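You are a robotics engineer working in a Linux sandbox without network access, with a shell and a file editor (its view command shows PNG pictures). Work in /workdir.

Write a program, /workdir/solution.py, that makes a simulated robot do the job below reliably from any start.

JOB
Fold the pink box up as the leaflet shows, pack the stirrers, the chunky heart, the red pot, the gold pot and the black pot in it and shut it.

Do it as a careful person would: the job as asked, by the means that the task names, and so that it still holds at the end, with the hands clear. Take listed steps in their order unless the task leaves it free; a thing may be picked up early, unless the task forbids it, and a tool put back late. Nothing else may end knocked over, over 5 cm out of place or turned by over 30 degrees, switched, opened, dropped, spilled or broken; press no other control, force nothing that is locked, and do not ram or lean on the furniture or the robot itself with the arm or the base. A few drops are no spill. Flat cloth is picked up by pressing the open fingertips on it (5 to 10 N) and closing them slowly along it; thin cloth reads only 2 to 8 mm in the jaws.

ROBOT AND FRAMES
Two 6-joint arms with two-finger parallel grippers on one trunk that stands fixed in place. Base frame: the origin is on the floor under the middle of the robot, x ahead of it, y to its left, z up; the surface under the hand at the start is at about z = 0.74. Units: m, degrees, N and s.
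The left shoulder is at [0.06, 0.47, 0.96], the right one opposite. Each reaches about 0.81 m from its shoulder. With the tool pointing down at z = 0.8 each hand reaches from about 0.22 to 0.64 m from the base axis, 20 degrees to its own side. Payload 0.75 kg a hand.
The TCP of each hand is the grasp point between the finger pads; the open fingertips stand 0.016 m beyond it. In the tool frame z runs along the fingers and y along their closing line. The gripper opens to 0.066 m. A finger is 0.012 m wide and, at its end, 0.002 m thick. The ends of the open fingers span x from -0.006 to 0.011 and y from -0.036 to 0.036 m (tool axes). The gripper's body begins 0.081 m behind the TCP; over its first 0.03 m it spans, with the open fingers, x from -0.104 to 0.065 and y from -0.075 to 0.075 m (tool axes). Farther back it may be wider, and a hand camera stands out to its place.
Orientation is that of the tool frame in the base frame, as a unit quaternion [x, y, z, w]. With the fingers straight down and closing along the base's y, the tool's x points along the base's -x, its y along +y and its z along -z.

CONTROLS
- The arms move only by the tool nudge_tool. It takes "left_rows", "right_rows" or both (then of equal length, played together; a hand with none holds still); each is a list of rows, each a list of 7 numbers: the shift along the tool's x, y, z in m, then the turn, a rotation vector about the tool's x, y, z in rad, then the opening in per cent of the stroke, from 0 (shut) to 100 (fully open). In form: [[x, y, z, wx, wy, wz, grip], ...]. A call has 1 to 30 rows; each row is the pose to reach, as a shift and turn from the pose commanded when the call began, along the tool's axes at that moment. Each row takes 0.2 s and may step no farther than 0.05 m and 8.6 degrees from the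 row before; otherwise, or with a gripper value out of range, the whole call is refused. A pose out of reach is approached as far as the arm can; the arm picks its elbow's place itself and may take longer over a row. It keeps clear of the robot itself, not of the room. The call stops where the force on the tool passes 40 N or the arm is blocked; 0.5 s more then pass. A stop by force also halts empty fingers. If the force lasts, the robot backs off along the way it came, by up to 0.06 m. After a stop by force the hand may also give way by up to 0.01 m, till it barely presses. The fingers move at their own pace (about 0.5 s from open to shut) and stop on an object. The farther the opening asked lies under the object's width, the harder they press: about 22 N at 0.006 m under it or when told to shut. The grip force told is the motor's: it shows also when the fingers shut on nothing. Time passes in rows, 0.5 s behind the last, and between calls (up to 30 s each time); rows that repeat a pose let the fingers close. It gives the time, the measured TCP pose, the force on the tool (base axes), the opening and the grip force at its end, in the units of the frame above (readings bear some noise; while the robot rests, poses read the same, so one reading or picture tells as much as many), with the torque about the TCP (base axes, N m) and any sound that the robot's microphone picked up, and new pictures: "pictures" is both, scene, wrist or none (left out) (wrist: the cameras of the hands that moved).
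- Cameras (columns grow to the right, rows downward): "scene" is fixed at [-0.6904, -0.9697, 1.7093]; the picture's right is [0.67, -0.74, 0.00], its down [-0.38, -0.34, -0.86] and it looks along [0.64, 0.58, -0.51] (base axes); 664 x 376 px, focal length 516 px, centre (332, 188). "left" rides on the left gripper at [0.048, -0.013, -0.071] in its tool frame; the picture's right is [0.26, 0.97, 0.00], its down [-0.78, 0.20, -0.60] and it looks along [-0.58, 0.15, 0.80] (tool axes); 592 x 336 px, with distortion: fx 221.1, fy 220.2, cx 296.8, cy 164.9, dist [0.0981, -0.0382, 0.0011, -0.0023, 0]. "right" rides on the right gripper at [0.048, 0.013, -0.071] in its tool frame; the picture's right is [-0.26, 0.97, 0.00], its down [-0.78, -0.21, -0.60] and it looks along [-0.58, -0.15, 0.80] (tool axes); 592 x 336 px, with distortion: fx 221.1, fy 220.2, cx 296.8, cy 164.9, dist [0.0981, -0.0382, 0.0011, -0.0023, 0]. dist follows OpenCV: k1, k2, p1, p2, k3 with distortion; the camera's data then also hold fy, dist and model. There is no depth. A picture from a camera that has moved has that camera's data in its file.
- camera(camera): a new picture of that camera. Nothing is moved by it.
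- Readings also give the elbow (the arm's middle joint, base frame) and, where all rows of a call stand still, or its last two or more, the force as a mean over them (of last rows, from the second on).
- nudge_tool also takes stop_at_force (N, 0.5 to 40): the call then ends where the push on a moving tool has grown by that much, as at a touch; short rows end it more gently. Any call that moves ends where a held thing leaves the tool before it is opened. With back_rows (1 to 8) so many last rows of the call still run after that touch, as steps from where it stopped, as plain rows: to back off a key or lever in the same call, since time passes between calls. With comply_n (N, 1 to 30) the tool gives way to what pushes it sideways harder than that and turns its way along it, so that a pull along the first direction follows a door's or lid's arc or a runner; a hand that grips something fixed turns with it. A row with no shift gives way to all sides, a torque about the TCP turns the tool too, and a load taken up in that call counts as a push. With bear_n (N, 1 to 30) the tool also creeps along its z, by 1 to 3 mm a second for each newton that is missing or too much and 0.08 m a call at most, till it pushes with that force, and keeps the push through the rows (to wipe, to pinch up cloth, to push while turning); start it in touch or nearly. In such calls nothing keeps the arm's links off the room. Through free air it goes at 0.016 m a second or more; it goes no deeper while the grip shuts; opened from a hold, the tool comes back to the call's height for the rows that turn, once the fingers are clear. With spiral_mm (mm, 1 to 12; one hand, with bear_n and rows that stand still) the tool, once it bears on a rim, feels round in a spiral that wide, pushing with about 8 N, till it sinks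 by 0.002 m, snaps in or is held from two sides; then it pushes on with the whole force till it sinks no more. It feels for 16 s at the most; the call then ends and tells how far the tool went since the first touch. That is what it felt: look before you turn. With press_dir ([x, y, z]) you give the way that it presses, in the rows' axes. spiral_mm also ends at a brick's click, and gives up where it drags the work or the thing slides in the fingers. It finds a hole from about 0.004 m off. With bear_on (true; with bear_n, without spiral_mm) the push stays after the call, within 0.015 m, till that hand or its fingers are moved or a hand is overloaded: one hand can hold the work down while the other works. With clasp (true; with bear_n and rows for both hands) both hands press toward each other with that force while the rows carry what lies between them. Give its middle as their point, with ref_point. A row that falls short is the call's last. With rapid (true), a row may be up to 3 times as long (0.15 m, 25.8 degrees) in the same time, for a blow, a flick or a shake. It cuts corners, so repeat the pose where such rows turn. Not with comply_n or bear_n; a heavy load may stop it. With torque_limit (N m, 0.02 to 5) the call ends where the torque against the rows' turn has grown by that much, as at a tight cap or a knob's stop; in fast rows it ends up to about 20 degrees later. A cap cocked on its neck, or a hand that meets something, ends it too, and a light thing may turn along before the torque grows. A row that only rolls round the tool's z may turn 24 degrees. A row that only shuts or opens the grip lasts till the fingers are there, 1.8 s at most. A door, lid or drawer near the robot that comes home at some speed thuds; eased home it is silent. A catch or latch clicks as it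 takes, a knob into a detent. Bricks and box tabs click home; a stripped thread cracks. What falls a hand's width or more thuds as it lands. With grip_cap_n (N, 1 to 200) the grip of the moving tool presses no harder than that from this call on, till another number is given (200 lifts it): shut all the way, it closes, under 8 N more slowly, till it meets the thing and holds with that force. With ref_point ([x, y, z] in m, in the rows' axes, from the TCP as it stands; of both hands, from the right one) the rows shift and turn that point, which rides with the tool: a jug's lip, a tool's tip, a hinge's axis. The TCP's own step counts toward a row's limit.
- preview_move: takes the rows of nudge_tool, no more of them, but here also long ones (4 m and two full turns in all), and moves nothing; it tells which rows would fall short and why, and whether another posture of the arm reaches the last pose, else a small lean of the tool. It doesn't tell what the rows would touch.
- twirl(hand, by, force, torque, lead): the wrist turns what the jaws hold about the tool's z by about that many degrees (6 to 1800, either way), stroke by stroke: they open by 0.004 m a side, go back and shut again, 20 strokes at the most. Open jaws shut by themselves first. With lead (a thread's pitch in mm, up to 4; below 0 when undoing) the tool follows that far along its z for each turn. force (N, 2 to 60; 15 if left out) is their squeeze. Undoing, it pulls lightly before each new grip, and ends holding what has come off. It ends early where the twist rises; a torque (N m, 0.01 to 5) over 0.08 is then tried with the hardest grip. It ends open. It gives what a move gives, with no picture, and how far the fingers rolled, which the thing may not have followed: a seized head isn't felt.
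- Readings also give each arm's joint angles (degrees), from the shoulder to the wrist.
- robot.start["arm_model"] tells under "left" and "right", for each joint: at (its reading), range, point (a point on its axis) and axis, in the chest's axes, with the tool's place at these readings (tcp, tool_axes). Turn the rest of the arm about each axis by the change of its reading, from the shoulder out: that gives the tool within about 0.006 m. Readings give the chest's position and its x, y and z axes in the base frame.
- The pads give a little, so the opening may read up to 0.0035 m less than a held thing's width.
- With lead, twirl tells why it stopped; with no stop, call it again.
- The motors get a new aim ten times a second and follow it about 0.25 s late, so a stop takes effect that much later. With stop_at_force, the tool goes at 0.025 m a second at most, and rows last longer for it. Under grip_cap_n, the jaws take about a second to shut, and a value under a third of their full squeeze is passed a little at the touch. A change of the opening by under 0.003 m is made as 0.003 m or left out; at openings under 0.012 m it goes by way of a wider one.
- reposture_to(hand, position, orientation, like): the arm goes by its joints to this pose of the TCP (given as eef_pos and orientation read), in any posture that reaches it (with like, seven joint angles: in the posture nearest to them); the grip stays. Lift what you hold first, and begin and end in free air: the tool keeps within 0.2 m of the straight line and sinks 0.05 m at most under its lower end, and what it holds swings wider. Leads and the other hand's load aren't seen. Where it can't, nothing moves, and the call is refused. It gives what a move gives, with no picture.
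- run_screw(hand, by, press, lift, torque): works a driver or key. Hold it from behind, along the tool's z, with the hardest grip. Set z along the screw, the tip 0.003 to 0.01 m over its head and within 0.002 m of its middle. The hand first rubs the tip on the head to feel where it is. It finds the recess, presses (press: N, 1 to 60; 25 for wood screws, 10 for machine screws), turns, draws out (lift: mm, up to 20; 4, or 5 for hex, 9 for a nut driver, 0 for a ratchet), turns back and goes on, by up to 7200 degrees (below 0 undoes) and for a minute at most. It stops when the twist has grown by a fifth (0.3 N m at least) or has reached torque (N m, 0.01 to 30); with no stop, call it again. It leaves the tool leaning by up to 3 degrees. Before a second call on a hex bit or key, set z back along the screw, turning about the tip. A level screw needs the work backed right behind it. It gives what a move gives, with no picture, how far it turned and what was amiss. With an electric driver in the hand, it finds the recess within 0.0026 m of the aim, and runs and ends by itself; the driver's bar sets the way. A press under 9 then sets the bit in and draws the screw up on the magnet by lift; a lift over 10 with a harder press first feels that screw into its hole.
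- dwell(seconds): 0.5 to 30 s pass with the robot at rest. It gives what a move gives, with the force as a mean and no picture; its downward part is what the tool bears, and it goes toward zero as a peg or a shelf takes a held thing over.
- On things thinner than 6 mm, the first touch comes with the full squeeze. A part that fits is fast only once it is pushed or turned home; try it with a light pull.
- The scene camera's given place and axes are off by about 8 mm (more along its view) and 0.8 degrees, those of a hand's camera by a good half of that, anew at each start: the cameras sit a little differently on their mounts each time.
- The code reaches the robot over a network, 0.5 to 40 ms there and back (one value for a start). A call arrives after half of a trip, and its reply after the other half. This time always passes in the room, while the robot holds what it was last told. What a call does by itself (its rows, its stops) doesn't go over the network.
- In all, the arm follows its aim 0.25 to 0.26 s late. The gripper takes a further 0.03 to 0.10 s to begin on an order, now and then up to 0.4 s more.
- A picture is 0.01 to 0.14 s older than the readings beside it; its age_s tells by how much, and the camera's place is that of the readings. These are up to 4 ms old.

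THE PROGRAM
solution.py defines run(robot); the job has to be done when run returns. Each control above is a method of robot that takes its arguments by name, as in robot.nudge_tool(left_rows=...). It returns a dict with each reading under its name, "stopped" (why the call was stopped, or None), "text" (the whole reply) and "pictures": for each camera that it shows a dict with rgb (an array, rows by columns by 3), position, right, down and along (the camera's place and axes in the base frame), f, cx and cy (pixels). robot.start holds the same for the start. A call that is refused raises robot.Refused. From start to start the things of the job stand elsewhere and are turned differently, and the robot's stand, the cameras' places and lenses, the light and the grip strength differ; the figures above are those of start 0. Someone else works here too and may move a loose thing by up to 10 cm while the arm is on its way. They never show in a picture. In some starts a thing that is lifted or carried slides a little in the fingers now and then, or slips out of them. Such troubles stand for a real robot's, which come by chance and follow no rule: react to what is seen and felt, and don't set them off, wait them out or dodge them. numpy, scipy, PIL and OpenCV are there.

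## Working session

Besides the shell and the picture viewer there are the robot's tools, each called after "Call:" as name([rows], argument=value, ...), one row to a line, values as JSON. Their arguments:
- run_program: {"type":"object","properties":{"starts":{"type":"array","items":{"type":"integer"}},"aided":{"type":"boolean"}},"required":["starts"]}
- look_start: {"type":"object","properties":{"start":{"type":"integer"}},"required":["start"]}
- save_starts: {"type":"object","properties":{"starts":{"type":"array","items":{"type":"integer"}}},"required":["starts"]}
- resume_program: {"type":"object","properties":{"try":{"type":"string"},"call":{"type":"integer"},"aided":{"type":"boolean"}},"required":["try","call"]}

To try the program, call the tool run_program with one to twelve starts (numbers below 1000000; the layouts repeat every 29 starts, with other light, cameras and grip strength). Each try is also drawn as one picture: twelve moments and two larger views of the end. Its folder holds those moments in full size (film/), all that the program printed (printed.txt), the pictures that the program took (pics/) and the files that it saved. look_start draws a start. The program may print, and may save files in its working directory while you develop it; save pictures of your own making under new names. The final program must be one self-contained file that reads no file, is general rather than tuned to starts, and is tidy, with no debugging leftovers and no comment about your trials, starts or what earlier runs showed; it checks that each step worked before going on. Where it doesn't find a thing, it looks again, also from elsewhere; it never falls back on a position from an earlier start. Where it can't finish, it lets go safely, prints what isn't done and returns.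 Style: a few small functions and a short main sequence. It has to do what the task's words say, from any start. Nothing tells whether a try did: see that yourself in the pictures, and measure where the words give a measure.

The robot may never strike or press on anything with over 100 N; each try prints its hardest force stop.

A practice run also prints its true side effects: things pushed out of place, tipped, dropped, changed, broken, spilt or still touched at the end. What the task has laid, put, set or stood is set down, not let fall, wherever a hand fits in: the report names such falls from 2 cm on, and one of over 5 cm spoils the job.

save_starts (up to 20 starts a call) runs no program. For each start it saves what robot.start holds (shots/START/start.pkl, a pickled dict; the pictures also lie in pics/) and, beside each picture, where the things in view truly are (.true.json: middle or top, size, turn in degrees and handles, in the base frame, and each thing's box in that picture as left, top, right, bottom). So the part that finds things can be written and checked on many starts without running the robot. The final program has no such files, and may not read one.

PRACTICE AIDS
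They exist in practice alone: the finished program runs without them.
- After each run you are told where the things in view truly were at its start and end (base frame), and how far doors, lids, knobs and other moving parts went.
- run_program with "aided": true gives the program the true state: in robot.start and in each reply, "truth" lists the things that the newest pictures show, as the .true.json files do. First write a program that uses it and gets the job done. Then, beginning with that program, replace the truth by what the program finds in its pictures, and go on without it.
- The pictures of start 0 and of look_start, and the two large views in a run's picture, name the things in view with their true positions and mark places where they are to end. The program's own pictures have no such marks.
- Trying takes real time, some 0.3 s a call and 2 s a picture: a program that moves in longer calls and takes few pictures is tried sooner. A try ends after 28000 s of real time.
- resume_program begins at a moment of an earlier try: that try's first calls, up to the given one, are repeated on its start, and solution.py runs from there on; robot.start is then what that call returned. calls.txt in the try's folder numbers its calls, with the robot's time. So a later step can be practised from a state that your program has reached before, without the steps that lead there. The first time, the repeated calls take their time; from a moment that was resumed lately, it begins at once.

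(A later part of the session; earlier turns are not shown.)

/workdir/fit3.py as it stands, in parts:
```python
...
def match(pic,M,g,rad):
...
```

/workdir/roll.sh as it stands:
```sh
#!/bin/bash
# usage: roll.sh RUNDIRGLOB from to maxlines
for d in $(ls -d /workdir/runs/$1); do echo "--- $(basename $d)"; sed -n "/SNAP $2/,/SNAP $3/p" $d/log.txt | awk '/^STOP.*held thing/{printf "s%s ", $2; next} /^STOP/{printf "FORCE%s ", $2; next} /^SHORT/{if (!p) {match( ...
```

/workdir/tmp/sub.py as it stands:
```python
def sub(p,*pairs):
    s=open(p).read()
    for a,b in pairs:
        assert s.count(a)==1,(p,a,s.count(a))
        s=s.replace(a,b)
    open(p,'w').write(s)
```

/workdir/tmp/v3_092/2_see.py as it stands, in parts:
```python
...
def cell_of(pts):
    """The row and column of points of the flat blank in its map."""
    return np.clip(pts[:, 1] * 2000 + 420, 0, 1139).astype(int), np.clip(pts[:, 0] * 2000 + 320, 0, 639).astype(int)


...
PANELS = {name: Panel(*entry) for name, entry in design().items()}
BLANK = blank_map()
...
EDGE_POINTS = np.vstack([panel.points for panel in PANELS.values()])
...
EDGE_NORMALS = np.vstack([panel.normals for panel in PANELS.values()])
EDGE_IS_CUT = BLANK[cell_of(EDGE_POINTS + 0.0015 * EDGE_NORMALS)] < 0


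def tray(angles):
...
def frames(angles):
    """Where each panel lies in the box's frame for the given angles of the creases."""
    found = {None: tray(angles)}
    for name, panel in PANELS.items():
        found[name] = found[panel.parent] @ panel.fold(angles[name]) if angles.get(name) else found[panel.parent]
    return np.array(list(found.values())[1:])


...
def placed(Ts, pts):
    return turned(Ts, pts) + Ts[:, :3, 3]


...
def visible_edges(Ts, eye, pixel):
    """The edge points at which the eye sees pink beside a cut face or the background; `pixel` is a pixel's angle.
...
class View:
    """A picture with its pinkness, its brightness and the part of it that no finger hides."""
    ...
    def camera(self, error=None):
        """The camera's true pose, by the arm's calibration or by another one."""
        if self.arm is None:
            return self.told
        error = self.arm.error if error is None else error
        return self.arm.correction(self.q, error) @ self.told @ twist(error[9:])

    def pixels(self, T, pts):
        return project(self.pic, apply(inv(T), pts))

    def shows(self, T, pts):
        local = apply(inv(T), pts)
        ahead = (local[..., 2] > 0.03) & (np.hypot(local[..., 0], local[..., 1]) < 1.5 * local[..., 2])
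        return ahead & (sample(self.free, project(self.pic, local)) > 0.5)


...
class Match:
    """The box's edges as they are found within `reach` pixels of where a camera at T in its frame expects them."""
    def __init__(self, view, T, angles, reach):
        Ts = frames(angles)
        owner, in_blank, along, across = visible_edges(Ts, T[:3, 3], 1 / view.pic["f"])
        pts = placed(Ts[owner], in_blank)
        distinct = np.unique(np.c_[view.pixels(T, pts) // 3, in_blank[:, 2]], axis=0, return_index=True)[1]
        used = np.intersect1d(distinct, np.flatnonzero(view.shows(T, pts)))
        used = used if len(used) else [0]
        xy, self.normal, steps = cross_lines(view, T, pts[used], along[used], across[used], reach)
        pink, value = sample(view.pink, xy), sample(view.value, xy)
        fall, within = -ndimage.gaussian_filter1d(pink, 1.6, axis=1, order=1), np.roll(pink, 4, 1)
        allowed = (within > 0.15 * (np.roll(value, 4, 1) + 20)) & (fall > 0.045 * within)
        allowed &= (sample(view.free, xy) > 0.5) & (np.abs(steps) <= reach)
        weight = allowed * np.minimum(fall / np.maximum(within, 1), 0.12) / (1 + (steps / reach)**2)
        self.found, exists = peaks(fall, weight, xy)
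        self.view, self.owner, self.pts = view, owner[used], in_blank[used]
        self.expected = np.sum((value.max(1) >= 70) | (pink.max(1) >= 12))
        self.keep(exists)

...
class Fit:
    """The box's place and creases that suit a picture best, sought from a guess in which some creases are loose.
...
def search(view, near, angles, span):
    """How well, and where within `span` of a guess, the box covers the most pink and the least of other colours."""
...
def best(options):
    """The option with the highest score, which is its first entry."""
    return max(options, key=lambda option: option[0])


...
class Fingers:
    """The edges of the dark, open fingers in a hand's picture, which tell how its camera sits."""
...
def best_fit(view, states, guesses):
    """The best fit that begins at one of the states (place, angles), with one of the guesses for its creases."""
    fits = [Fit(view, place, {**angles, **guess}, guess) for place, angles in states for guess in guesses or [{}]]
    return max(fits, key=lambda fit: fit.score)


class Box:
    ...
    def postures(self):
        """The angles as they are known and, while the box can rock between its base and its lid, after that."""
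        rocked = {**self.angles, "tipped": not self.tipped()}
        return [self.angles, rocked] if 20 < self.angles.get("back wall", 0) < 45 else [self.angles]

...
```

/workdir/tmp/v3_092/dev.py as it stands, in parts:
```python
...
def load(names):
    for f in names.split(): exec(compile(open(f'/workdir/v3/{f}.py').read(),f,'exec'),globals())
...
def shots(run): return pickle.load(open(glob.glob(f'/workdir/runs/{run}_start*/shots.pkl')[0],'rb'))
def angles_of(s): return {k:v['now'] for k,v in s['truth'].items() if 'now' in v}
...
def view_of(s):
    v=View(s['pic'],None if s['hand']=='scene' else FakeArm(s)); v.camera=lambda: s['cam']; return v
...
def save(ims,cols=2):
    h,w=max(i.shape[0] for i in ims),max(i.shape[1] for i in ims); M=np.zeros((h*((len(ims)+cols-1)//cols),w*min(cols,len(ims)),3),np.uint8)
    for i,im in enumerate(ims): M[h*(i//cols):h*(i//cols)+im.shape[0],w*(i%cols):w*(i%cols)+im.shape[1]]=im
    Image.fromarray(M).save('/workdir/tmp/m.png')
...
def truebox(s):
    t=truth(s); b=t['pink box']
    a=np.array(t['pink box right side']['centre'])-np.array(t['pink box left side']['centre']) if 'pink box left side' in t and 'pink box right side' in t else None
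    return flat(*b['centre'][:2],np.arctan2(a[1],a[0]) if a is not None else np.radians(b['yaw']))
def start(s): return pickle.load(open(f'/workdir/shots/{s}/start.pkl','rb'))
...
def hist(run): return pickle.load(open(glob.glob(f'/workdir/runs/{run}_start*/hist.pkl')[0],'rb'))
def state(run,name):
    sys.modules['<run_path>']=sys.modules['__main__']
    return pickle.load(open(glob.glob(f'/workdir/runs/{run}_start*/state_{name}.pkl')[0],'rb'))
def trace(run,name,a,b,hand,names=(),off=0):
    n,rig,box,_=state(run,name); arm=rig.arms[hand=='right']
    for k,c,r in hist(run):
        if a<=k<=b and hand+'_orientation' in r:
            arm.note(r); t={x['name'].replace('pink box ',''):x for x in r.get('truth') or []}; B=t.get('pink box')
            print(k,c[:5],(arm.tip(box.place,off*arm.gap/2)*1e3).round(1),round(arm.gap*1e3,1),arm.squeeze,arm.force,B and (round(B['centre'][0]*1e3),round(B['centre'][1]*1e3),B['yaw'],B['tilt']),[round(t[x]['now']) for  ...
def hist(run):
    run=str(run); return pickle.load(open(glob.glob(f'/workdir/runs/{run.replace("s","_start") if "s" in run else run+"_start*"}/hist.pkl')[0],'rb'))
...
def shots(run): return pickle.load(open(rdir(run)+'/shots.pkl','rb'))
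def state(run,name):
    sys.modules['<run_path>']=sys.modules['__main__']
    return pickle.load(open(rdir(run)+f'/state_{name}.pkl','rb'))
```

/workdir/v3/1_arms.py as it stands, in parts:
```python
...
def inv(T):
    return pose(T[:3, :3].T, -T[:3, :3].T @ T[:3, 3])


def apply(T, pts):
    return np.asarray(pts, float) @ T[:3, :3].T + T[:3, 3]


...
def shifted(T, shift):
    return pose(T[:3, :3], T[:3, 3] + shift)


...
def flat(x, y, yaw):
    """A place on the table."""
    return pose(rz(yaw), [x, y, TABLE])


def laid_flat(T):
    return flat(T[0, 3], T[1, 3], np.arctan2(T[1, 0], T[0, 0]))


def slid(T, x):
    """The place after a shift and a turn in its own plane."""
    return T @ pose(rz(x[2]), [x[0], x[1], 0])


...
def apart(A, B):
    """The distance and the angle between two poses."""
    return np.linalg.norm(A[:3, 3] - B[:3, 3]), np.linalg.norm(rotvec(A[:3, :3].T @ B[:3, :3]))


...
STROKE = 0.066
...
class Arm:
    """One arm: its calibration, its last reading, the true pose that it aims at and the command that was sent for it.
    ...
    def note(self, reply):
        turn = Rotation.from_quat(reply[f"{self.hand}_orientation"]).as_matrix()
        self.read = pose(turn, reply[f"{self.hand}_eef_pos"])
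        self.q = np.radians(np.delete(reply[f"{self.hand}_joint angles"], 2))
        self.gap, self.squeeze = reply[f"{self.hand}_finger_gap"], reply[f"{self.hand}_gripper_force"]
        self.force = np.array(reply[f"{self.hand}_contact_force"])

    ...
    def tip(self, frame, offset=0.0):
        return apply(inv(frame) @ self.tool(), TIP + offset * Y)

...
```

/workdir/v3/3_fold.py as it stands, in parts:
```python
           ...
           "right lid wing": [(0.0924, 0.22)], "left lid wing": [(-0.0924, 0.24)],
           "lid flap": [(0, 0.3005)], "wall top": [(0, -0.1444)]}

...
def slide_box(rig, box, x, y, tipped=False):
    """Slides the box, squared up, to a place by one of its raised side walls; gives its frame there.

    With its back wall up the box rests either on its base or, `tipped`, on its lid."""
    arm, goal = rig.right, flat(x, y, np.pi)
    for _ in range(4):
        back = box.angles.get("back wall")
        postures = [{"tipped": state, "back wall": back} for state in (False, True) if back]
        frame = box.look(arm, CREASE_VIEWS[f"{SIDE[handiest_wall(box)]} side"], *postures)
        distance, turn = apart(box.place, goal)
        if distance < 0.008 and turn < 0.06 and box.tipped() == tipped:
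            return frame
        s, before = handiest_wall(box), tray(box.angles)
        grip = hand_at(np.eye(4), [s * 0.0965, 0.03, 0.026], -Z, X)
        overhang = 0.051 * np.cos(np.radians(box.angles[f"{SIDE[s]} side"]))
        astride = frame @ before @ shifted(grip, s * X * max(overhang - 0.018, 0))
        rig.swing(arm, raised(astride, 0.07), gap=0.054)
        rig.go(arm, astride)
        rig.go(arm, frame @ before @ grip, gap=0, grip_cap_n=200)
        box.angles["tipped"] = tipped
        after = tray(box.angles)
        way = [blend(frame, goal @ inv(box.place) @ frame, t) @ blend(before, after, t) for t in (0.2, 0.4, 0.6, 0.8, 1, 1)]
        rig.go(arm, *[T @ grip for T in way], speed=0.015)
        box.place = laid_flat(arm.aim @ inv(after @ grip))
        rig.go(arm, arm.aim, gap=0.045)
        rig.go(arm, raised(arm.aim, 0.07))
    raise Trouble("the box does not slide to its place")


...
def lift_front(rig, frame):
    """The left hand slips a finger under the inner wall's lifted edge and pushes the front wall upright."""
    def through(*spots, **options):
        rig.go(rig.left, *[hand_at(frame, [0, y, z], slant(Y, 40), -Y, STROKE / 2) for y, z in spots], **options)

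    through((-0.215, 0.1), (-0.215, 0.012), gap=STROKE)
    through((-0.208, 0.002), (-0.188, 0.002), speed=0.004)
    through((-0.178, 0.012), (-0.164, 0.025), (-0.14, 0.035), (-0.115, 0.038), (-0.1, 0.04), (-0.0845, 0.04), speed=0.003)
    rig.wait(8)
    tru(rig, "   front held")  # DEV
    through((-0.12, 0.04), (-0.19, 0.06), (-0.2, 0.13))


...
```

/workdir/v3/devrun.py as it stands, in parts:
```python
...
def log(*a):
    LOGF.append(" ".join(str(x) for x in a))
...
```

```bash
cd /workdir && grep -E "OFF|RETRY|STOP.*limit|SHORT" runs/097*/log.txt | cut -c1-170; python3 - <<'EOF'
import glob,pickle,numpy as np
S=[s for p in glob.glob('runs/097*/swings.pkl') for s in pickle.load(open(p,'rb'))]
d=np.array([s[2] for s in S])*1e3; a=np.degrees([s[3] for s in S])
print(len(d),np.percentile(d,[50,90,99,100]).round(1),np.percentile(a,[50,90,99,100]).round(1))
EOF
./roll.sh '097_start37' pack_things end 60 | tail -32
```

```text
runs/097_start37/log.txt:SHORT 27 ["right hand out of reach, approached as far as the arm can: row 8 (row 8: the arm would meet the robot's body; short by 0.03 m and 3.0 
runs/097_start37/log.txt:OFF 28 right [ 0.0176 -0.0162  0.0204]
runs/097_start37/log.txt:SHORT 30 ["right hand out of reach, approached as far as the arm can: row 1 (row 1: the arm would meet the robot's body; short by 0.003 m and 0.0
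runs/097_start37/log.txt:OFF 31 right [ 0.0174 -0.0136  0.0201]
runs/097_start37/log.txt:STOP 65 stopped in row 2 (right hand): the force on the tool passed its limit at 44 N (the reading
runs/097_start37/log.txt:RETRY AP_VIEW, *lid_states((88, 83, 92), (90, 74, 89), (88, 82, 60), (88, 88, 88)))
991 [ 1.7  2.9  4.1 31.5] [0.3 0.5 0.6 3.7]
[663] gripped 0.0326 
[667] put 0.0326 [-4.1 4.8 3.2] 
[671] #76l 0.63 [372 -68 180] [-4 0 0] 
[673] #77 gold 0.80 [418 -29] (([-1, -4]), 0)
[675] #78l 0.64 [372 -69 180] [-4 -1 0] 
[677] #79 blac 0.81 [469 249] (([-3, -1]), 0)
[679] #80 blac 0.87 [469 249] (([-3, -1]), 0)
[682] gripped 0.0333 
[686] put 0.0333 [-2.6 5.5 4.5] 
[690] #81l 0.63 [372 -68 180] [-4 0 0] 
[692] #82 blac 0.86 [369 -67] (([-3, -3]), 0)
== SNAP shut_lid 693
[695] #83r 0.86 [374 -70 180] [-2 -2 0] BW:35/35 L:-1/-1
[697] #84l 0.61 [373 -69 180] [-3 -1 0] 
[708] #85l 0.63 [372 -64 180] [-4 0 0] BW:91/90 LF:63/60 L:57/58
[711] flap pushed [-0.001 -0.0754 0.1108] LF=81 
[712] lid down [0.0007 -0.0705 0.0591] BW=87 L=80 LF=98 
[716] #86l 0.57 [372 -67 180] [-4 0 0] RFE:83/90 BW:87/87 LF:94/92 L:81/82
[718] #87l 0.55 [372 -67 180] [-4 -1 0] BW:86/87 LF:93/92 L:82/82
[720] #88l 0.66 [372 -66 180] [-4 0 0] BW:87/87 LF:61/92 L:82/82
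[722] #89l 0.58 [371 -66 180] [-5 0 0] RFE:84/90 BW:87/87 LF:94/92 L:82/82
[724] #90l 0.64 [373 -65 180] [-3 0 0] BW:87/87 LF:63/92 L:82/82
[726] #91l 0.56 [373 -66 180] [-3 -1 0] BW:87/87 LF:92/92 L:82/82
RETRY AP_VIEW, *lid_states((88, 83, 92), (90, 74, 89), (88, 82, 60), (88, 88, 88)))
 ~~~~~~~~^^^^^^^^^^^^^^^^^^^^^^^^^^^^^^^^^^^^^^^^^^^^^^^^^^^^^^^^^^^^^^^^^^^^^^^^^^^^^^^^^^^^^^
 File "solution.py", line 861, in look
 raise Trouble("the box is not found")
<run_path>.Trouble: the box is not found

[736] #92r 0.85 [373 -68 180] [-3 -3 0] BW:85/87 LF:63/92 L:83/82
[738] #93l 0.65 [372 -67 180] [-4 -2 0] LF:64/92
[747] #94l 0.10 [403 -129 129] [24 -14 -51] BW:67/88 LF:64/85 L:63/95
```

```bash
cd /workdir && tail -22 runs/097_start37/log.txt | cut -c1-170; sed -n 1,30p runs/097_start37/log.txt | cut -c1-150; python3 - <<'EOF'
import glob,re,numpy as np,collections
# share of every box look, by step and hand
out=collections.defaultdict(list)
for p in sorted(glob.glob('runs/082*/log.txt')+glob.glob('runs/093*/log.txt')+glob.glob('runs/097*/log.txt')):
    step='';k=0
    for l in open(p):
        if l.startswith('== SNAP'): step=l.split()[2];k=0
        m=re.match(r'\[\d+\] #\d+([lr]) ([\d.]+)',l)
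        if m:
            out[step,m.group(1),k if step=='shut_lid' and k<5 else ''].append(float(m.group(2)));k+=1
for k,v in out.items(): print(k,len(v),np.percentile(v,[0,5,25,50,100]).round(2))
EOF
```

```text
RETRY AP_VIEW, *lid_states((88, 83, 92), (90, 74, 89), (88, 82, 60), (88, 88, 88)))
    ~~~~~~~~^^^^^^^^^^^^^^^^^^^^^^^^^^^^^^^^^^^^^^^^^^^^^^^^^^^^^^^^^^^^^^^^^^^^^^^^^^^^^^^^^^^^^^
  File "solution.py", line 861, in look
    raise Trouble("the box is not found")
<run_path>.Trouble: the box is not found

[736] #92r 0.85 [373 -68 180] [-3 -3  0] BW:85/87 LF:63/92 L:83/82
[738] #93l 0.65 [372 -67 180] [-4 -2  0] LF:64/92
[747] #94l 0.10 [ 403 -129  129] [ 24 -14 -51] BW:67/88 LF:64/85 L:63/95
[749] #95l 0.12 [ 403 -132  132] [ 24 -16 -48] BW:67/88 LF:64/85 L:71/95
[751] #96l 0.66 [ 376 -117  180] [-3 -1  0] BW:89/88 LF:64/85 L:91/95
[753] #97l 0.58 [ 375 -116  180] [-3  0  0] RFE:83/90 BW:86/88 LF:58/85 L:72/95
[755] #98l 0.62 [ 376 -117  180] [-2 -1  0] BW:87/88 LF:68/85 L:92/95
[757] #99l 0.58 [ 374 -116  180] [-4  1  0] BW:88/88 LF:64/85 L:70/95
[760]    flap pushed [ 0.0016 -0.0809  0.0853]  
[761]    lid down [ 0.0047 -0.0651  0.063 ] BW=90 L=92 LF=88 
[765] #100l 0.66 [ 378 -115  180] [-4 -1  0] BW:91/90 LF:88/88 L:89/92
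flap tip -0.07889987275358515 0.00919248449574979
[769]    lid pressed [ 0.0028 -0.0662  0.0481]  
[775] #101l 0.67 [ 379 -114  180] [-4 -1  0] RFE:83/90 BW:88/90 LF:92/86 L:92/94
== SNAP end 777
real 799 cpu 70
sight right 98 0.8 0.06
sight right 98 0.12 0.06
sight right 98 0.72 0.07
sight right 98 0.72 0.19
sight right 98 0.81 0.23
sight left 97 0.83 0.22
sight left 98 0.66 0.23
sight left 98 0.65 0.25
sight left 98 0.6 0.3
sight left 98 0.7 0.28
SHORT 27 ["right hand out of reach, approached as far as the arm can: row 8 (row 8: the arm would meet the robot's body; short by 0.03 m and 3.0 degre
OFF 28 right [ 0.0176 -0.0162  0.0204]
SHORT 30 ["right hand out of reach, approached as far as the arm can: row 1 (row 1: the arm would meet the robot's body; short by 0.003 m and 0.0 degr
OFF 31 right [ 0.0174 -0.0136  0.0201]
sight right 98 0.72 0.27
== SNAP raise_sides 32
[35] #0r 0.78 [328 -61 152] [-2 -1  0] LS:0/0
[40]    seat floor 2.8 gap 59.2/59.3 4.0  
[47]    stroke 44 6.9 LS=49 
[52] #1r 0.78 [326 -61 152] [-3 -1  0] LS:26/25
[57]    seat floor 2.1 gap 52.9/55.2 0.0  
[64]    stroke 44 5.1 LS=74 
STOP 65 stopped in row 2 (right hand): the force on the tool passed its limit at 44 N (the reading
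[71] #2r 0.79 [324 -58 153] [-2 -2  0] LS:40/40
[76]    seat floor 2.1 gap 57.6/58.0 0.0  
[81]    over 119 0.1 LS=116 
[86] #3r 0.81 [320 -54 153] [-3 -2  0] LS:68/68
[88] #4r 0.78 [320 -53 153] [-3 -1  0] 
[96] #5r 0.83 [ 394 -198  179] [-3 -2  0] 
[98] #6r 0.86 [ 394 -197  179] [-2 -2  0] RS:1/0
('raise_sides', 'r', '') 247 [0.66 0.69 0.81 0.84 0.89]
('fold_ears', 'r', '') 90 [0.72 0.74 0.8  0.83 0.88]
('raise_front', 'r', '') 48 [0.72 0.74 0.78 0.82 0.88]
('raise_front', 'l', '') 15 [0.78 0.79 0.81 0.86 0.89]
('roll_inner_wall', 'r', '') 45 [0.77 0.79 0.82 0.84 0.88]
('roll_inner_wall', 'l', '') 15 [0.64 0.68 0.72 0.78 0.86]
('raise_back', 'r', '') 78 [0.71 0.73 0.78 0.8  0.84]
('crease_lid', 'r', '') 287 [0.55 0.68 0.75 0.8  0.89]
('pack_things', 'l', '') 135 [0.58 0.62 0.65 0.66 0.73]
('shut_lid', 'r', 0) 13 [0.8  0.81 0.81 0.82 0.86]
('shut_lid', 'l', 1) 13 [0.61 0.62 0.64 0.66 0.72]
('shut_lid', 'l', 2) 13 [0.62 0.63 0.63 0.66 0.76]
('shut_lid', 'l', 3) 13 [0.57 0.58 0.59 0.67 0.74]
('shut_lid', 'l', 4) 13 [0.55 0.62 0.68 0.71 0.76]
('shut_lid', 'l', '') 13 [0.1  0.11 0.58 0.62 0.67]
('shut_lid', 'r', '') 1 [0.85 0.85 0.85 0.85 0.85]
```

```bash
cd /workdir && cat > tmp/ov.py <<'EOF'
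"""ov.py RUN i j k ... : the true box model over logged pictures; green found, red expected but not found"""
import sys
exec(open('/workdir/v3/dev.py').read())
run=sys.argv[1]; S=shots(run); _,rig,box,_=state(run,'pack_things')
ims=[]
for i in map(int,sys.argv[2:]):
    s=S[i]; s['balance']=rig.arms[s['hand']=='right'].balance; v=view_of(s)
    ang={**s['angles'],**angles_of(s)}
    f=Fit(v,laid_flat(s['box']) if s['box'] is not None else s['place'],ang,reaches=(8,4,2.5))
    T=inv(f.frame)@v.camera(); k=1.6
    Ts=frames(f.angles); o,p,al,ac=visible_edges(Ts,T[:3,3],1/v.pic['f']); P=placed(Ts[o],p); ok=v.shows(T,P)
    im=cv2.resize(v.pic['rgb'],None,fx=k,fy=k,interpolation=cv2.INTER_CUBIC)
    for a in v.pixels(T,P[ok]): cv2.circle(im,tuple(((a+.5)*k-.5).round().astype(int)),1,(0,0,255),-1)
    for a in f.match.found: cv2.circle(im,tuple(((a+.5)*k-.5).round().astype(int)),2,(0,255,0),-1)
    print(i,round(f.share,2),len(f.match.owner),f.match.expected,round(f.score))
    ims.append(im[::-1,::-1])
save(ims)
EOF
python3 tmp/ov.py 097s37 84 85 86 101
```

```text
84 0.67 121 160 81
85 0.69 241 330 149
86 0.63 191 282 98
101 0.75 203 251 153
```

View /workdir/tmp/m.png

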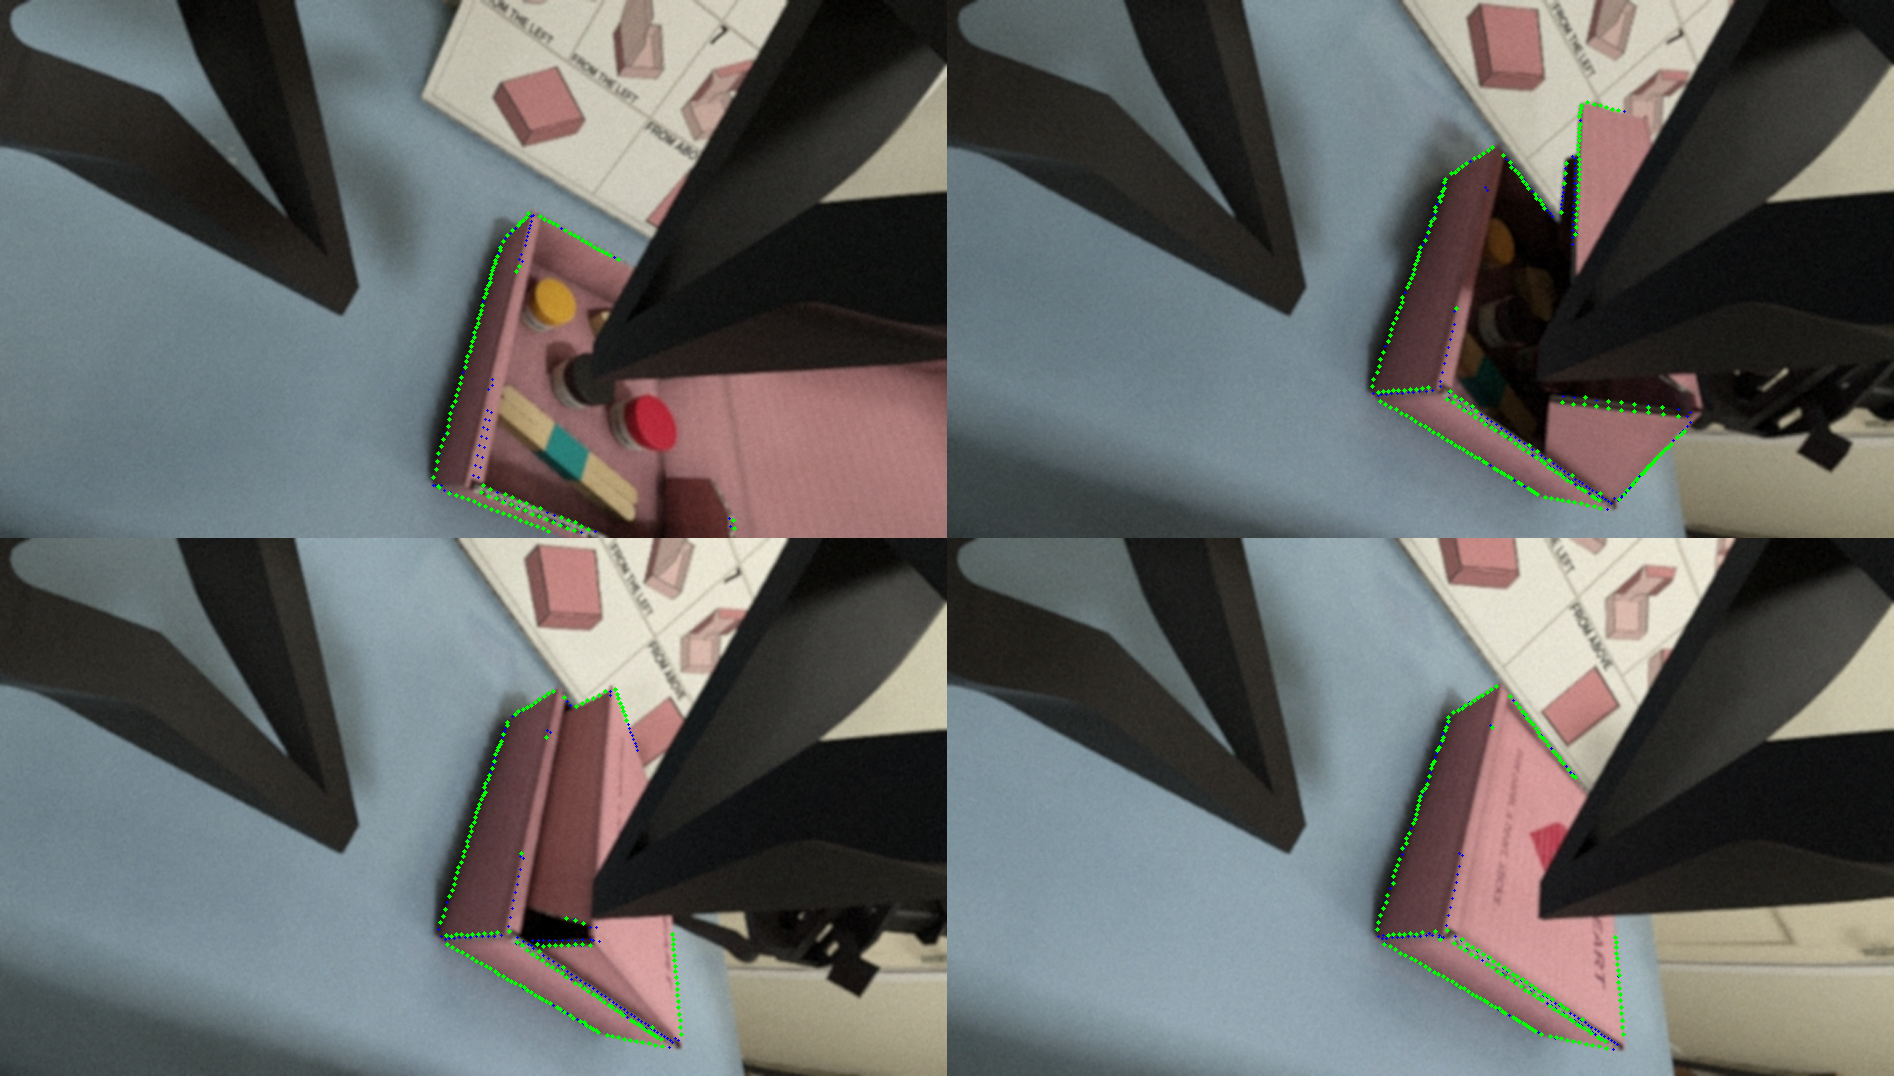

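```bash
cd /workdir && python3 - <<'EOF'
exec(open('/workdir/v3/dev.py').read())
n,rig,box,_=state('097s37','shut_lid')
for k,c,r in hist('097s37'):
    if 727<=k<=747 and c!='camera':
        for a in rig.arms:
            if a.hand+'_orientation' in r: a.note(r)
        t={x['name'].replace('pink box ',''):x for x in r.get('truth') or []}
        print(k,c[:3],'L',(rig.left.tip(box.place)*1e3).round(),'R',(rig.right.tip(box.place,STROKE/2)*1e3).round(),(rig.right.tip(box.place,-STROKE/2)*1e3).round(),rig.right.force.round(),t.get('front wall',{}).get('centre'),[t[x]['now'] for x in ('back wall','lid','lid flap') if x in t])
EOF
cat > tmp/ff.py <<'EOF'
"""Shares of right and wrong fits from displaced starts"""
import sys
exec(open('/workdir/v3/dev.py').read())
from multiprocessing import Pool
def job(run):
    rng=np.random.default_rng(0); out=[]
    S=shots(run); _,rig,box,_=state(run,'pack_things')
    for i,s in enumerate(S):
        if s['tag']!='box' or i%2: continue
        s['balance']=rig.arms[s['hand']=='right'].balance; v=view_of(s)
        f0=Fit(v,s['place'],s['angles'])
        for _ in range(3):
            a=rng.uniform(0,6.28); d=rng.uniform(0.012,0.07)
            f=best_fit(v,[(slid(s['place'],[d*np.cos(a),d*np.sin(a),rng.normal()*0.08]),s['angles'])],s['guesses'][:3])
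            out.append((run,i,s['hand'],f0.share,f.share,apart(f.frame,f0.frame)[0],apart(f.place,f0.place)[0]))
    return out
runs=['097s31','097s33','097s34','097s35','097s36','097s37','093s149','082s92']
with Pool(4) as p: R=sum(p.map(job,runs),[])
pickle.dump(R,open('tmp/ff.pkl','wb'))
wrong=np.array([r[4] for r in R if r[5]>0.008]); print(len(R),len(wrong),np.percentile(wrong,[50,90,97,99,100]).round(2))
print([(r[0],r[1],r[2][0],round(r[3],2),round(r[4],2),round(r[5]*1e3)) for r in R if r[5]>0.008 and r[4]>0.42])
EOF
nproc; time OMP_NUM_THREADS=1 python3 tmp/ff.py
```

```text
727 rep L [ 112. -154.   99.] R [-5. 29. 65.] [-5. 88. 35.] [-2. -4.  4.] None [86.7, 81.8]
728 rep L [ 111. -153.  100.] R [-5. 29. 65.] [-5. 87. 35.] [-1. -0. -0.] None [86.6, 82.0]
729 nud L [ 111. -153.  100.] R [-5. 29. 65.] [-5. 87. 36.] [-3. -1. -1.] None [86.6, 82.0]
730 nud L [ 111. -153.  100.] R [ -6.  29. 129.] [-6. 88. 99.] [-1. -2. -6.] None [86.6, 82.0, 92.0]
731 nud L [ 111. -153.  100.] R [ 99. 210. 245.] [ 52. 256. 244.] [6. 8. 2.] [0.375, 0.022, 0.767] [82.0, 92.0]
732 nud L [ 112. -154.   99.] R [ 99. 210. 245.] [ 52. 257. 245.] [6. 7. 2.] [0.375, 0.022, 0.767] [82.0, 92.0]
733 nud L [ 111. -152.  117.] R [ 99. 210. 245.] [ 52. 257. 245.] [6. 6. 2.] [0.375, 0.022, 0.767] [82.0, 92.0]
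734 nud L [  74. -340.  225.] R [ 99. 211. 245.] [ 53. 257. 245.] [3. 3. 1.] None [86.6, 82.0, 92.0]
735 nud L [  74. -341.  225.] R [ 81. 266. 242.] [ 15. 266. 242.] [7. 5. 2.] [0.375, 0.022, 0.767] [86.6, 82.0, 92.0]
737 nud L [  79. -139.  153.] R [ 81. 267. 242.] [ 15. 267. 242.] [6. 4. 2.] [0.375, 0.022, 0.767] [82.0, 92.0]
739 nud L [  -1. -125.  101.] R [ 81. 267. 242.] [ 15. 267. 242.] [4. 4. 2.] [0.375, 0.022, 0.767] [82.0, 92.0]
740 nud L [  -2. -114.   42.] R [ 81. 267. 242.] [ 15. 267. 242.] [4. 3. 1.] [0.375, 0.022, 0.767] [82.0, 92.0]
741 nud L [ -1. -96.  43.] R [ 81. 267. 241.] [ 15. 267. 242.] [3. 3. 1.] [0.375, 0.022, 0.767] [82.0, 92.0]
742 nud L [ -1. -95.  43.] R [  0. -22. 105.] [-0. 32. 66.] [-7. -7.  3.] [0.375, 0.022, 0.767] [86.6, 82.0, 92.0]
743 nud L [ -1. -95.  43.] R [-2. 24. 92.] [-2. 77. 53.] [ 8.  6. -1.] [0.377, -0.023, 0.767] [87.6, 93.8, 85.9]
744 nud L [ -1. -95.  43.] R [-2. 27. 89.] [-3. 82. 52.] [5. 5. 2.] [0.38, -0.028, 0.767] [87.8, 94.5, 85.2]
745 nud L [  -0. -155.  118.] R [-2. 28. 89.] [-3. 83. 52.] [ 5.  6. -0.] None [87.7, 94.6, 85.1]
746 nud L [ 111. -152.   99.] R [-2. 28. 89.] [-3. 83. 52.] [4. 5. 0.] None [87.7, 94.6, 85.1]
2multiprocessing.pool.RemoteTraceback: 
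"""
Traceback (most recent call last):
  File "/workdir/tmp/ff.py", line 10, in job
    s['balance']=rig.arms[s['hand']=='right'].balance; v=view_of(s)
                 ^^^^^^^^^^^^^^^^^^^^^^^^^^^^^^^^^^^^
AttributeError: 'Arm' object has no attribute 'balance'
"""

The above exception was the direct cause of the following exception:

Traceback (most recent call last):
  File "/workdir/tmp/ff.py", line 18, in <module>
    with Pool(4) as p: R=sum(p.map(job,runs),[])
                             ~~~~~^^^^^^^^^^
AttributeError: 'Arm' object has no attribute 'balance'

real	1m44.983s
user	3m18.860s
sys	0m0.486s
```

```bash
cd /workdir && sed -i "s/,'082s92'//; s/Pool(4)/Pool(2)/" tmp/ff.py && time OMP_NUM_THREADS=1 python3 tmp/ff.py
```

```text
735 531 [0.14 0.33 0.45 0.57 0.87]
[('097s31', 14, 'r', np.float64(0.57), np.float64(0.49), 25), ('097s31', 90, 'l', np.float64(0.45), np.float64(0.45), 15), ('097s33', 34, 'r', np.float64(0.61), np.float64(0.42), 14), ('097s33', 40, 'r', np.float64(0.78), np.float64(0.43), 17), ('097s33', 78, 'l', np.float64(0.65), np.float64(0.42), 23), ('097s33', 86, 'l', np.float64(0.65), np.float64(0.42), 11), ('097s33', 88, 'l', np.float64(0.54), np.float64(0.42), 14), ('097s34', 6, 'r', np.float64(0.86), np.float64(0.54), 11), ('097s34', 40, 'r', np.float64(0.67), np.float64(0.44), 20), ('097s34', 44, 'r', np.float64(0.74), np.float64(0.49), 13), ('097s34', 80, 'l', np.float64(0.64), np.float64(0.57), 22), ('097s35', 10, 'r', np.float64(0.43), np.float64(0.87), 9), ('097s35', 40, 'r', np.float64(0.81), np.float64(0.46), 14), ('097s36', 6, 'r', np.float64(0.86), np.float64(0.56), 9), ('097s36', 10, 'r', np.float64(0.41), np.float64(0.86), 10), ('097s36', 70, 'l', np.float64(0.65), np.float64(0.51), 23), ('097s36', 80, 'l', np.float64(0.65), np.float64(0.44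), 11), ('097s36', 82, 'l', np.float64(0.66), np.float64(0.51), 23), ('097s37', 14, 'r', np.float64(0.47), np.float64(0.45), 28), ('097s37', 94, 'l', np.float64(0.17), np.float64(0.52), 51), ('097s37', 96, 'l', np.float64(0.19), np.float64(0.65), 35), ('093s149', 6, 'r', np.float64(0.86), np.float64(0.59), 9), ('093s149', 24, 'l', np.float64(0.83), np.float64(0.6), 8), ('093s149', 48, 'r', np.float64(0.87), np.float64(0.45), 9)]
real	1m42.868s
user	3m13.645s
sys	0m0.364s
```

```bash
cd /workdir && cat > tmp/fo.py <<'EOF'
"""Per panel: expected and found edges in the left hand's looks at the folded box"""
import sys,collections
exec(open('/workdir/v3/dev.py').read())
names=list(PANELS); tot=collections.defaultdict(lambda:np.zeros(2))
for run in ['097s31','097s33','097s34','097s35','097s36','097s37','093s149']:
    S=shots(run); n0,rig,box,_=state(run,'pack_things'); n1=state(run,'shut_lid')[0] if run[:3]=='097' else 1e9
    for i,s in enumerate(S):
        if s['tag']!='box' or s['hand']!='left' or s['n']<n0 or (s['n']<n1 and i%4) or (run=='097s37' and i>87): continue
        s['balance']=rig.left.balance; v=view_of(s)
        f=best_fit(v,[(s['place'],s['angles'])],s['guesses'])
        T=inv(f.frame)@v.camera(); keep=Match.keep; Match.keep=lambda *a:None
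        m=Match(v,T,f.angles,2.5); Match.keep=keep
        for k,nm in enumerate(names): tot['pack' if s['n']<n1 else 'shut',nm]+=[(m.owner==k).sum(),(f.match.owner==k).sum()]
for k,v in sorted(tot.items()):
    if v[0]>20: print(k,v,round(v[1]/v[0],2))
EOF
python3 tmp/fo.py
```

```text
('pack', 'front wall') [819. 783.] 0.96
('pack', 'left front ear') [301.  18.] 0.06
('pack', 'left side') [293. 292.] 1.0
('pack', 'right back ear') [89. 46.] 0.52
('pack', 'right front ear') [374.  33.] 0.09
('pack', 'right side') [893. 854.] 0.96
('shut', 'base') [24.  3.] 0.12
('shut', 'front wall') [1641. 1407.] 0.86
('shut', 'left front ear') [681.  44.] 0.06
('shut', 'left lid wing') [60. 23.] 0.38
('shut', 'left side') [351. 335.] 0.95
('shut', 'lid') [454. 359.] 0.79
('shut', 'lid flap') [421. 291.] 0.69
('shut', 'right back ear') [36. 19.] 0.53
('shut', 'right front ear') [530.  73.] 0.14
('shut', 'right lid wing') [404. 299.] 0.74
('shut', 'right side') [2469. 2136.] 0.87
```

```bash
cd /workdir && python3 - <<'EOF'
exec(open('tmp/sub.py').read())
sub('v3/2_see.py',
('''EDGE_IS_CUT = BLANK[cell_of(EDGE_POINTS + 0.0015 * EDGE_NORMALS)] < 0
''','''EDGE_IS_CUT = BLANK[cell_of(EDGE_POINTS + 0.0015 * EDGE_NORMALS)] < 0
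IN_DOUBLE_WALL = np.array([name.endswith("front ear") for name in PANELS])
'''),
('''        used = np.intersect1d(distinct, np.flatnonzero(view.shows(T, pts)))
''','''        hidden = IN_DOUBLE_WALL[owner] & (angles.get("inner wall", 0) > 75)
        used = np.intersect1d(distinct, np.flatnonzero(view.shows(T, pts) & ~hidden))
'''))
EOF
cat > tmp/fl.py <<'EOF'
"""The look's logic on logged pictures, from the tracked place and from a displaced one"""
import sys
exec(open('/workdir/v3/dev.py').read())
from multiprocessing import Pool
def job(run):
    rng=np.random.default_rng(1); out=[]
    S=shots(run); _,rig,box,_=state(run,'pack_things'); n0=state(run,'roll_inner_wall')[0]
    for i,s in enumerate(S):
        if s['tag']!='box' or s['n']<n0 or (s['hand']=='right' and i%3): continue
        s['balance']=rig.arms[s['hand']=='right'].balance; v=view_of(s)
        f0=best_fit(v,[(s['place'],s['angles'])],s['guesses'])
        a=rng.uniform(0,6.28); d=rng.uniform(0.012,0.04)
        box.place,box.angles=slid(s['place'],[d*np.cos(a),d*np.sin(a),rng.normal()*0.05]),s['angles']
        f1=best_fit(v,[(box.place,box.angles)],s['guesses'])
        f2=best_fit(v,[(search(v,box.place,an,0.16)[1],an) for an in box.postures()],s['guesses'])
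        tr=angles_of(s); bad=[max([abs(f.angles[k]-tr[k]) for k in (s['guesses'] or [{}])[0] if k in tr and k in f.angles]+[0]) for f in (f0,f2)]
        out.append((run,i,s['hand'][0],f0.share,f1.share,f2.share,f0.score,f1.score,f2.score,apart(f1.frame,f0.frame)[0],apart(f2.frame,f0.frame)[0],*bad))
    return out
runs=sys.argv[1:]
with Pool(2) as p: R=sum(p.map(job,runs),[])
pickle.dump(R,open('tmp/fl.pkl','wb'))
for h in 'lr':
    Q=[r for r in R if r[2]==h]
    print(h,len(Q),'tracked',np.percentile([r[3] for r in Q],[0,5,25,50]).round(2),'wrong',np.percentile([r[4] for r in Q if r[9]>0.008],[50,90,97,100]).round(2),'search wrong',sum(r[10]>0.008 for r in Q))
f=lambda r:' '.join(f'{x:.2f}' if isinstance(x,float) and abs(x)<1 and k<6 else f'{x*1e3:.0f}mm' if k in(9,10) else f'{x:.0f}' if not isinstance(x,str) else x for k,x in enumerate(r))
for r in R:
    if r[3]<0.66 or r[9]>0.008 and r[4]>0.55 or r[10]>0.008 and r[5]>0.5 or r[11]>10: print(f(r))
EOF
time OMP_NUM_THREADS=1 python3 tmp/fl.py 097s31 097s33 097s34 097s35 097s36 097s37
```

```text
l 105 tracked [0.26 0.66 0.78 0.81] wrong [0.28 0.72 0.74 0.77] search wrong 48
r 60 tracked [0.72 0.74 0.8  0.81] wrong [0.23 0.43 0.46 0.48] search wrong 25
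097s31 67 l 0.80 0.72 0.80 133 86 132 21mm 0mm 0 0
097s31 75 l 0.80 0.74 0.01 127 85 -62 21mm 207mm 0 0
097s31 80 l 0.80 0.61 0.81 128 37 129 9mm 0mm 0 0
097s33 60 l 0.85 0.73 0.04 123 69 -62 23mm 77mm 0 0
097s33 70 l 0.83 0.77 0.47 132 87 -13 23mm 12mm 0 0
097s33 78 l 0.85 0.76 0.51 132 83 6 23mm 11mm 0 0
097s33 80 l 0.83 0.09 0.51 125 -61 7 29mm 11mm 0 0
097s34 73 l 0.82 0.73 0.82 122 79 123 21mm 0mm 0 0
097s34 80 l 0.80 0.72 0.81 111 72 111 22mm 0mm 0 0
097s34 93 l 0.66 0.28 0.13 109 -123 -183 30mm 24mm 2 43
097s35 30 l 0.81 0.72 0.53 157 104 13 1mm 8mm 1 15
097s35 62 l 0.84 0.74 0.83 140 83 136 21mm 0mm 0 0
097s35 72 l 0.84 0.72 0.46 133 79 -20 21mm 12mm 0 0
097s35 79 l 0.85 0.74 0.00 135 81 -53 22mm 166mm 0 0
097s36 59 l 0.84 0.72 0.54 122 64 10 24mm 11mm 0 0
097s36 70 l 0.82 0.67 0.82 119 61 118 24mm 0mm 0 0
097s36 77 l 0.84 0.70 0.84 126 70 126 23mm 0mm 0 0
097s37 66 l 0.81 0.67 0.03 121 62 -47 22mm 145mm 0 0
097s37 73 l 0.82 0.65 0.82 120 56 118 22mm 0mm 0 0
097s37 87 l 0.64 0.28 0.10 100 -123 -177 30mm 38mm 2 11
097s37 94 l 0.26 0.63 0.06 -125 76 -118 48mm 73mm 20 26
097s37 95 l 0.31 0.66 0.08 -89 81 -117 52mm 73mm 22 29
097s37 96 l 0.40 0.34 0.74 -37 -80 140 8mm 43mm 22 25
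097s37 97 l 0.67 0.26 0.66 127 -142 126 26mm 0mm 27 25
097s37 98 l 0.70 0.34 0.70 121 -68 121 14mm 0mm 18 18
097s37 99 l 0.67 0.25 0.67 124 -151 127 29mm 0mm 25 24
real	3m17.865s
user	5m42.742s
sys	0m6.180s
```

```bash
cd /workdir && python3 - <<'EOF'
import glob,pickle,numpy as np,re
names=['stirrers','chunky heart','red pot','gold pot','black pot']; n=0; seen=set()
for p in sorted(glob.glob('runs/07[5-9]*/hist.pkl')+glob.glob('runs/08*/hist.pkl')+glob.glob('runs/09*/hist.pkl')):
    H=pickle.load(open(p,'rb'))
    if len(H)<600: continue
    n+=1; last={}; ev=[]
    for k,c,r in H:
        if r.get('stopped') and 'left hand' in r['stopped'] and 'left the tool' in r['stopped'] and k>H[-1][0]-230: ev.append(('LEFT',k))
        for t in r.get('truth') or []:
            if t['name'] in names:
                c0=np.array(t['centre'])
                if t['name'] in last and np.linalg.norm(c0-last[t['name']])>0.012 and c0[1]>0.03 and c0[2]<0.76 and last[t['name']][2]<0.76: ev.append((t['name'],k,round(np.linalg.norm(c0-last[t['name']])*1e3)))
                last[t['name']]=c0
    if ev: print(p[5:-9],ev)
print(n,'whole runs')
EOF
```

```text
075_start16 [('stirrers', 329, 29)]
075_start18 [('red pot', 628, 63)]
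075_start26 [('chunky heart', 618, 66)]
076_start30 [('chunky heart', 599, 85)]
076_start42 [('stirrers', 722, 51), ('stirrers', 724, 15), ('stirrers', 725, 21)]
076_start50 [('red pot', 642, 70)]
077_start105 [('stirrers', 565, 53), ('stirrers', 568, 21)]
082_start94 [('chunky heart', 635, 51), ('chunky heart', 637, 31), ('chunky heart', 638, 18)]
082_start97 [('gold pot', 691, 92)]
097_start31 [('stirrers', 608, 88)]
097_start36 [('chunky heart', 637, 67)]
37 whole runs
```

```bash
cd /workdir && cat > tmp/srch.py <<'EOF'
def search2(view, near, angles, span):
    """How well, and where within `span` of a guess, the box covers the most pink and the least of other colours."""
    is_pink = view.pink > 0.12 * (view.value + 20)
    evidence = view.free * (is_pink - 1.0 * (~is_pink & (view.value > 70))).astype(np.float32)
    evidence = cv2.resize(evidence, None, fx=0.25, fy=0.25, interpolation=cv2.INTER_AREA)
    outlines = [apply(T, panel.outline) for T, panel in zip(frames(angles), PANELS.values())]
    corners, cuts, camera = np.vstack(outlines), np.cumsum([len(outline) for outline in outlines[:-1]]), view.camera()

    def covered(pixels):
        mask = np.zeros(evidence.shape, np.uint8)
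        for outline in np.split(pixels, cuts):
            cv2.fillPoly(mask, [outline], 1, shift=2)
        return np.vdot(evidence, mask) / (np.sum(evidence > 0.5) + 1)

    for step, turn, count in ((0.02, 0.1, int(span / 0.02)), (0.005, 0.025, 4)):
        shifts, options = step * np.mgrid[-count:count + 1, -count:count + 1, 0:1].reshape(3, -1).T, []
        for yaw in turn * np.arange(-8, 9):
            T = slid(near, [0, 0, yaw])
            pixels = view.pixels(camera, apply(T, corners) + shifts[:, None]).clip(-2000, 2000).astype(np.int32)
            scores = np.array([covered(candidate) for candidate in pixels])
            options.append((scores.max(), shifted(T, shifts[scores.argmax()])))
        score, near = best(options)
    return score, near
EOF
cat > tmp/fs.py <<'EOF'
import sys
exec(open('/workdir/v3/dev.py').read()); exec(open('/workdir/tmp/srch.py').read())
from multiprocessing import Pool
def job(run):
    rng=np.random.default_rng(1); out=[]
    S=shots(run); _,rig,box,_=state(run,'pack_things')
    for i,s in enumerate(S):
        if s['tag']!='box' or i%5: continue
        s['balance']=rig.arms[s['hand']=='right'].balance; v=view_of(s)
        f0=best_fit(v,[(s['place'],s['angles'])],s['guesses'])
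        a=rng.uniform(0,6.28); d=rng.uniform(0.012,0.1)
        place=slid(s['place'],[d*np.cos(a),d*np.sin(a),rng.normal()*0.15]); row=[run,i,s['hand'][0]]
        for fn in (search,search2):
            t=time.process_time(); sc,T=fn(v,place,s['angles'],0.16); t=time.process_time()-t
            f=best_fit(v,[(T,s['angles'])],s['guesses'])
            row+=[round(apart(T,f0.place)[0]*1e3),round(apart(f.frame,f0.frame)[0]*1e3),round(t,1)]
        out.append(row)
    return out
with Pool(2) as p: R=sum(p.map(job,sys.argv[1:]),[])
for h in 'lr':
    Q=np.array([r[3:] for r in R if r[2]==h]); print(h,len(Q),'old wrong',(Q[:,1]>5).sum(),'new wrong',(Q[:,4]>5).sum(),'time',Q[:,2].mean().round(1),Q[:,5].mean().round(1))
print([r for r in R if r[7]>5])
EOF
time OMP_NUM_THREADS=1 python3 tmp/fs.py 097s31 097s33 097s34 097s36
```

```text
l 24 old wrong 14 new wrong 0 time 0.4 0.6
r 46 old wrong 9 new wrong 2 time 0.5 0.6
[['097s31', 30, 'r', 57, 60, 0.5, 58, 58, 0.6], ['097s34', 30, 'r', 57, 53, 0.5, 58, 51, 0.6]]
real	1m56.932s
user	3m28.082s
sys	0m5.020s
```

```bash
cd /workdir && ls shots | wc -l && cat > tmp/fs0.py <<'EOF'
import sys
exec(open('/workdir/v3/dev.py').read()); exec(open('/workdir/tmp/srch.py').read())
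from multiprocessing import Pool
def job(s):
    st=start(s); arm=Arm('right',st); arm.error[9:]=Fingers(View(st['pictures']['right'],arm)).offset
    views=[View(st['pictures']['scene']),View(st['pictures']['right'],arm)]; T=truebox(s); row=[]
    for fn in (search,search2):
        for v in views:
            sc,G=fn(v,flat(0.38,-0.08,np.pi),{},0.24); d,a=apart(G,T); row+=[sc,d*1e3,np.degrees(a)]
    return [s]+row
with Pool(2) as p: R=np.array(p.map(job,sorted(int(x) for x in os.listdir('shots') if x.isdigit())))
np.set_printoptions(precision=2,suppress=True)
for k,nm in enumerate(['old scene','old right','new scene','new right']):
    Q=R[:,1+3*k:4+3*k]; print(nm,'score',np.percentile(Q[:,0],[0,50,100]),'mm',np.percentile(Q[:,1],[50,90,100]).round(),'deg',np.percentile(Q[:,2],[50,90,100]).round())
for o,nm in((1,'old'),(7,'new')):
    pick=np.where((R[:,o]>R[:,o+3])[:,None],R[:,o:o+3],R[:,o+3:o+6]); print(nm,'picked',np.percentile(pick[:,1],[50,90,100]).round(),np.percentile(pick[:,2],[50,90,100]).round(),(R[:,o]>R[:,o+3]).sum())
print(R[(R[:,8]>40)|(R[:,11]>60)].round(1))
EOF
time OMP_NUM_THREADS=1 python3 tmp/fs0.py
```

```text
40
old scene score [0.32 0.81 0.96] mm [16. 34. 60.] deg [0. 1. 9.]
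old right score [0.51 0.71 0.84] mm [16. 30. 61.] deg [1. 4. 6.]
new scene score [0.42 0.79 0.92] mm [16. 34. 54.] deg [1. 1. 7.]
new right score [0.77 0.88 0.94] mm [15. 27. 42.] deg [1. 4. 7.]
old picked [14. 32. 61.] [1. 3. 5.] 26
new picked [15. 27. 42.] [1. 4. 7.] 7
[[ 0.   0.5 60.2  8.7  0.7 11.4  0.5  0.8 54.2  6.7  0.9 11.3  0.5]
 [24.   0.6 59.6  1.7  0.7 14.9  2.8  0.7 51.   1.4  0.9 17.2  1.4]]
real	1m17.108s
user	2m18.964s
sys	0m6.887s
```

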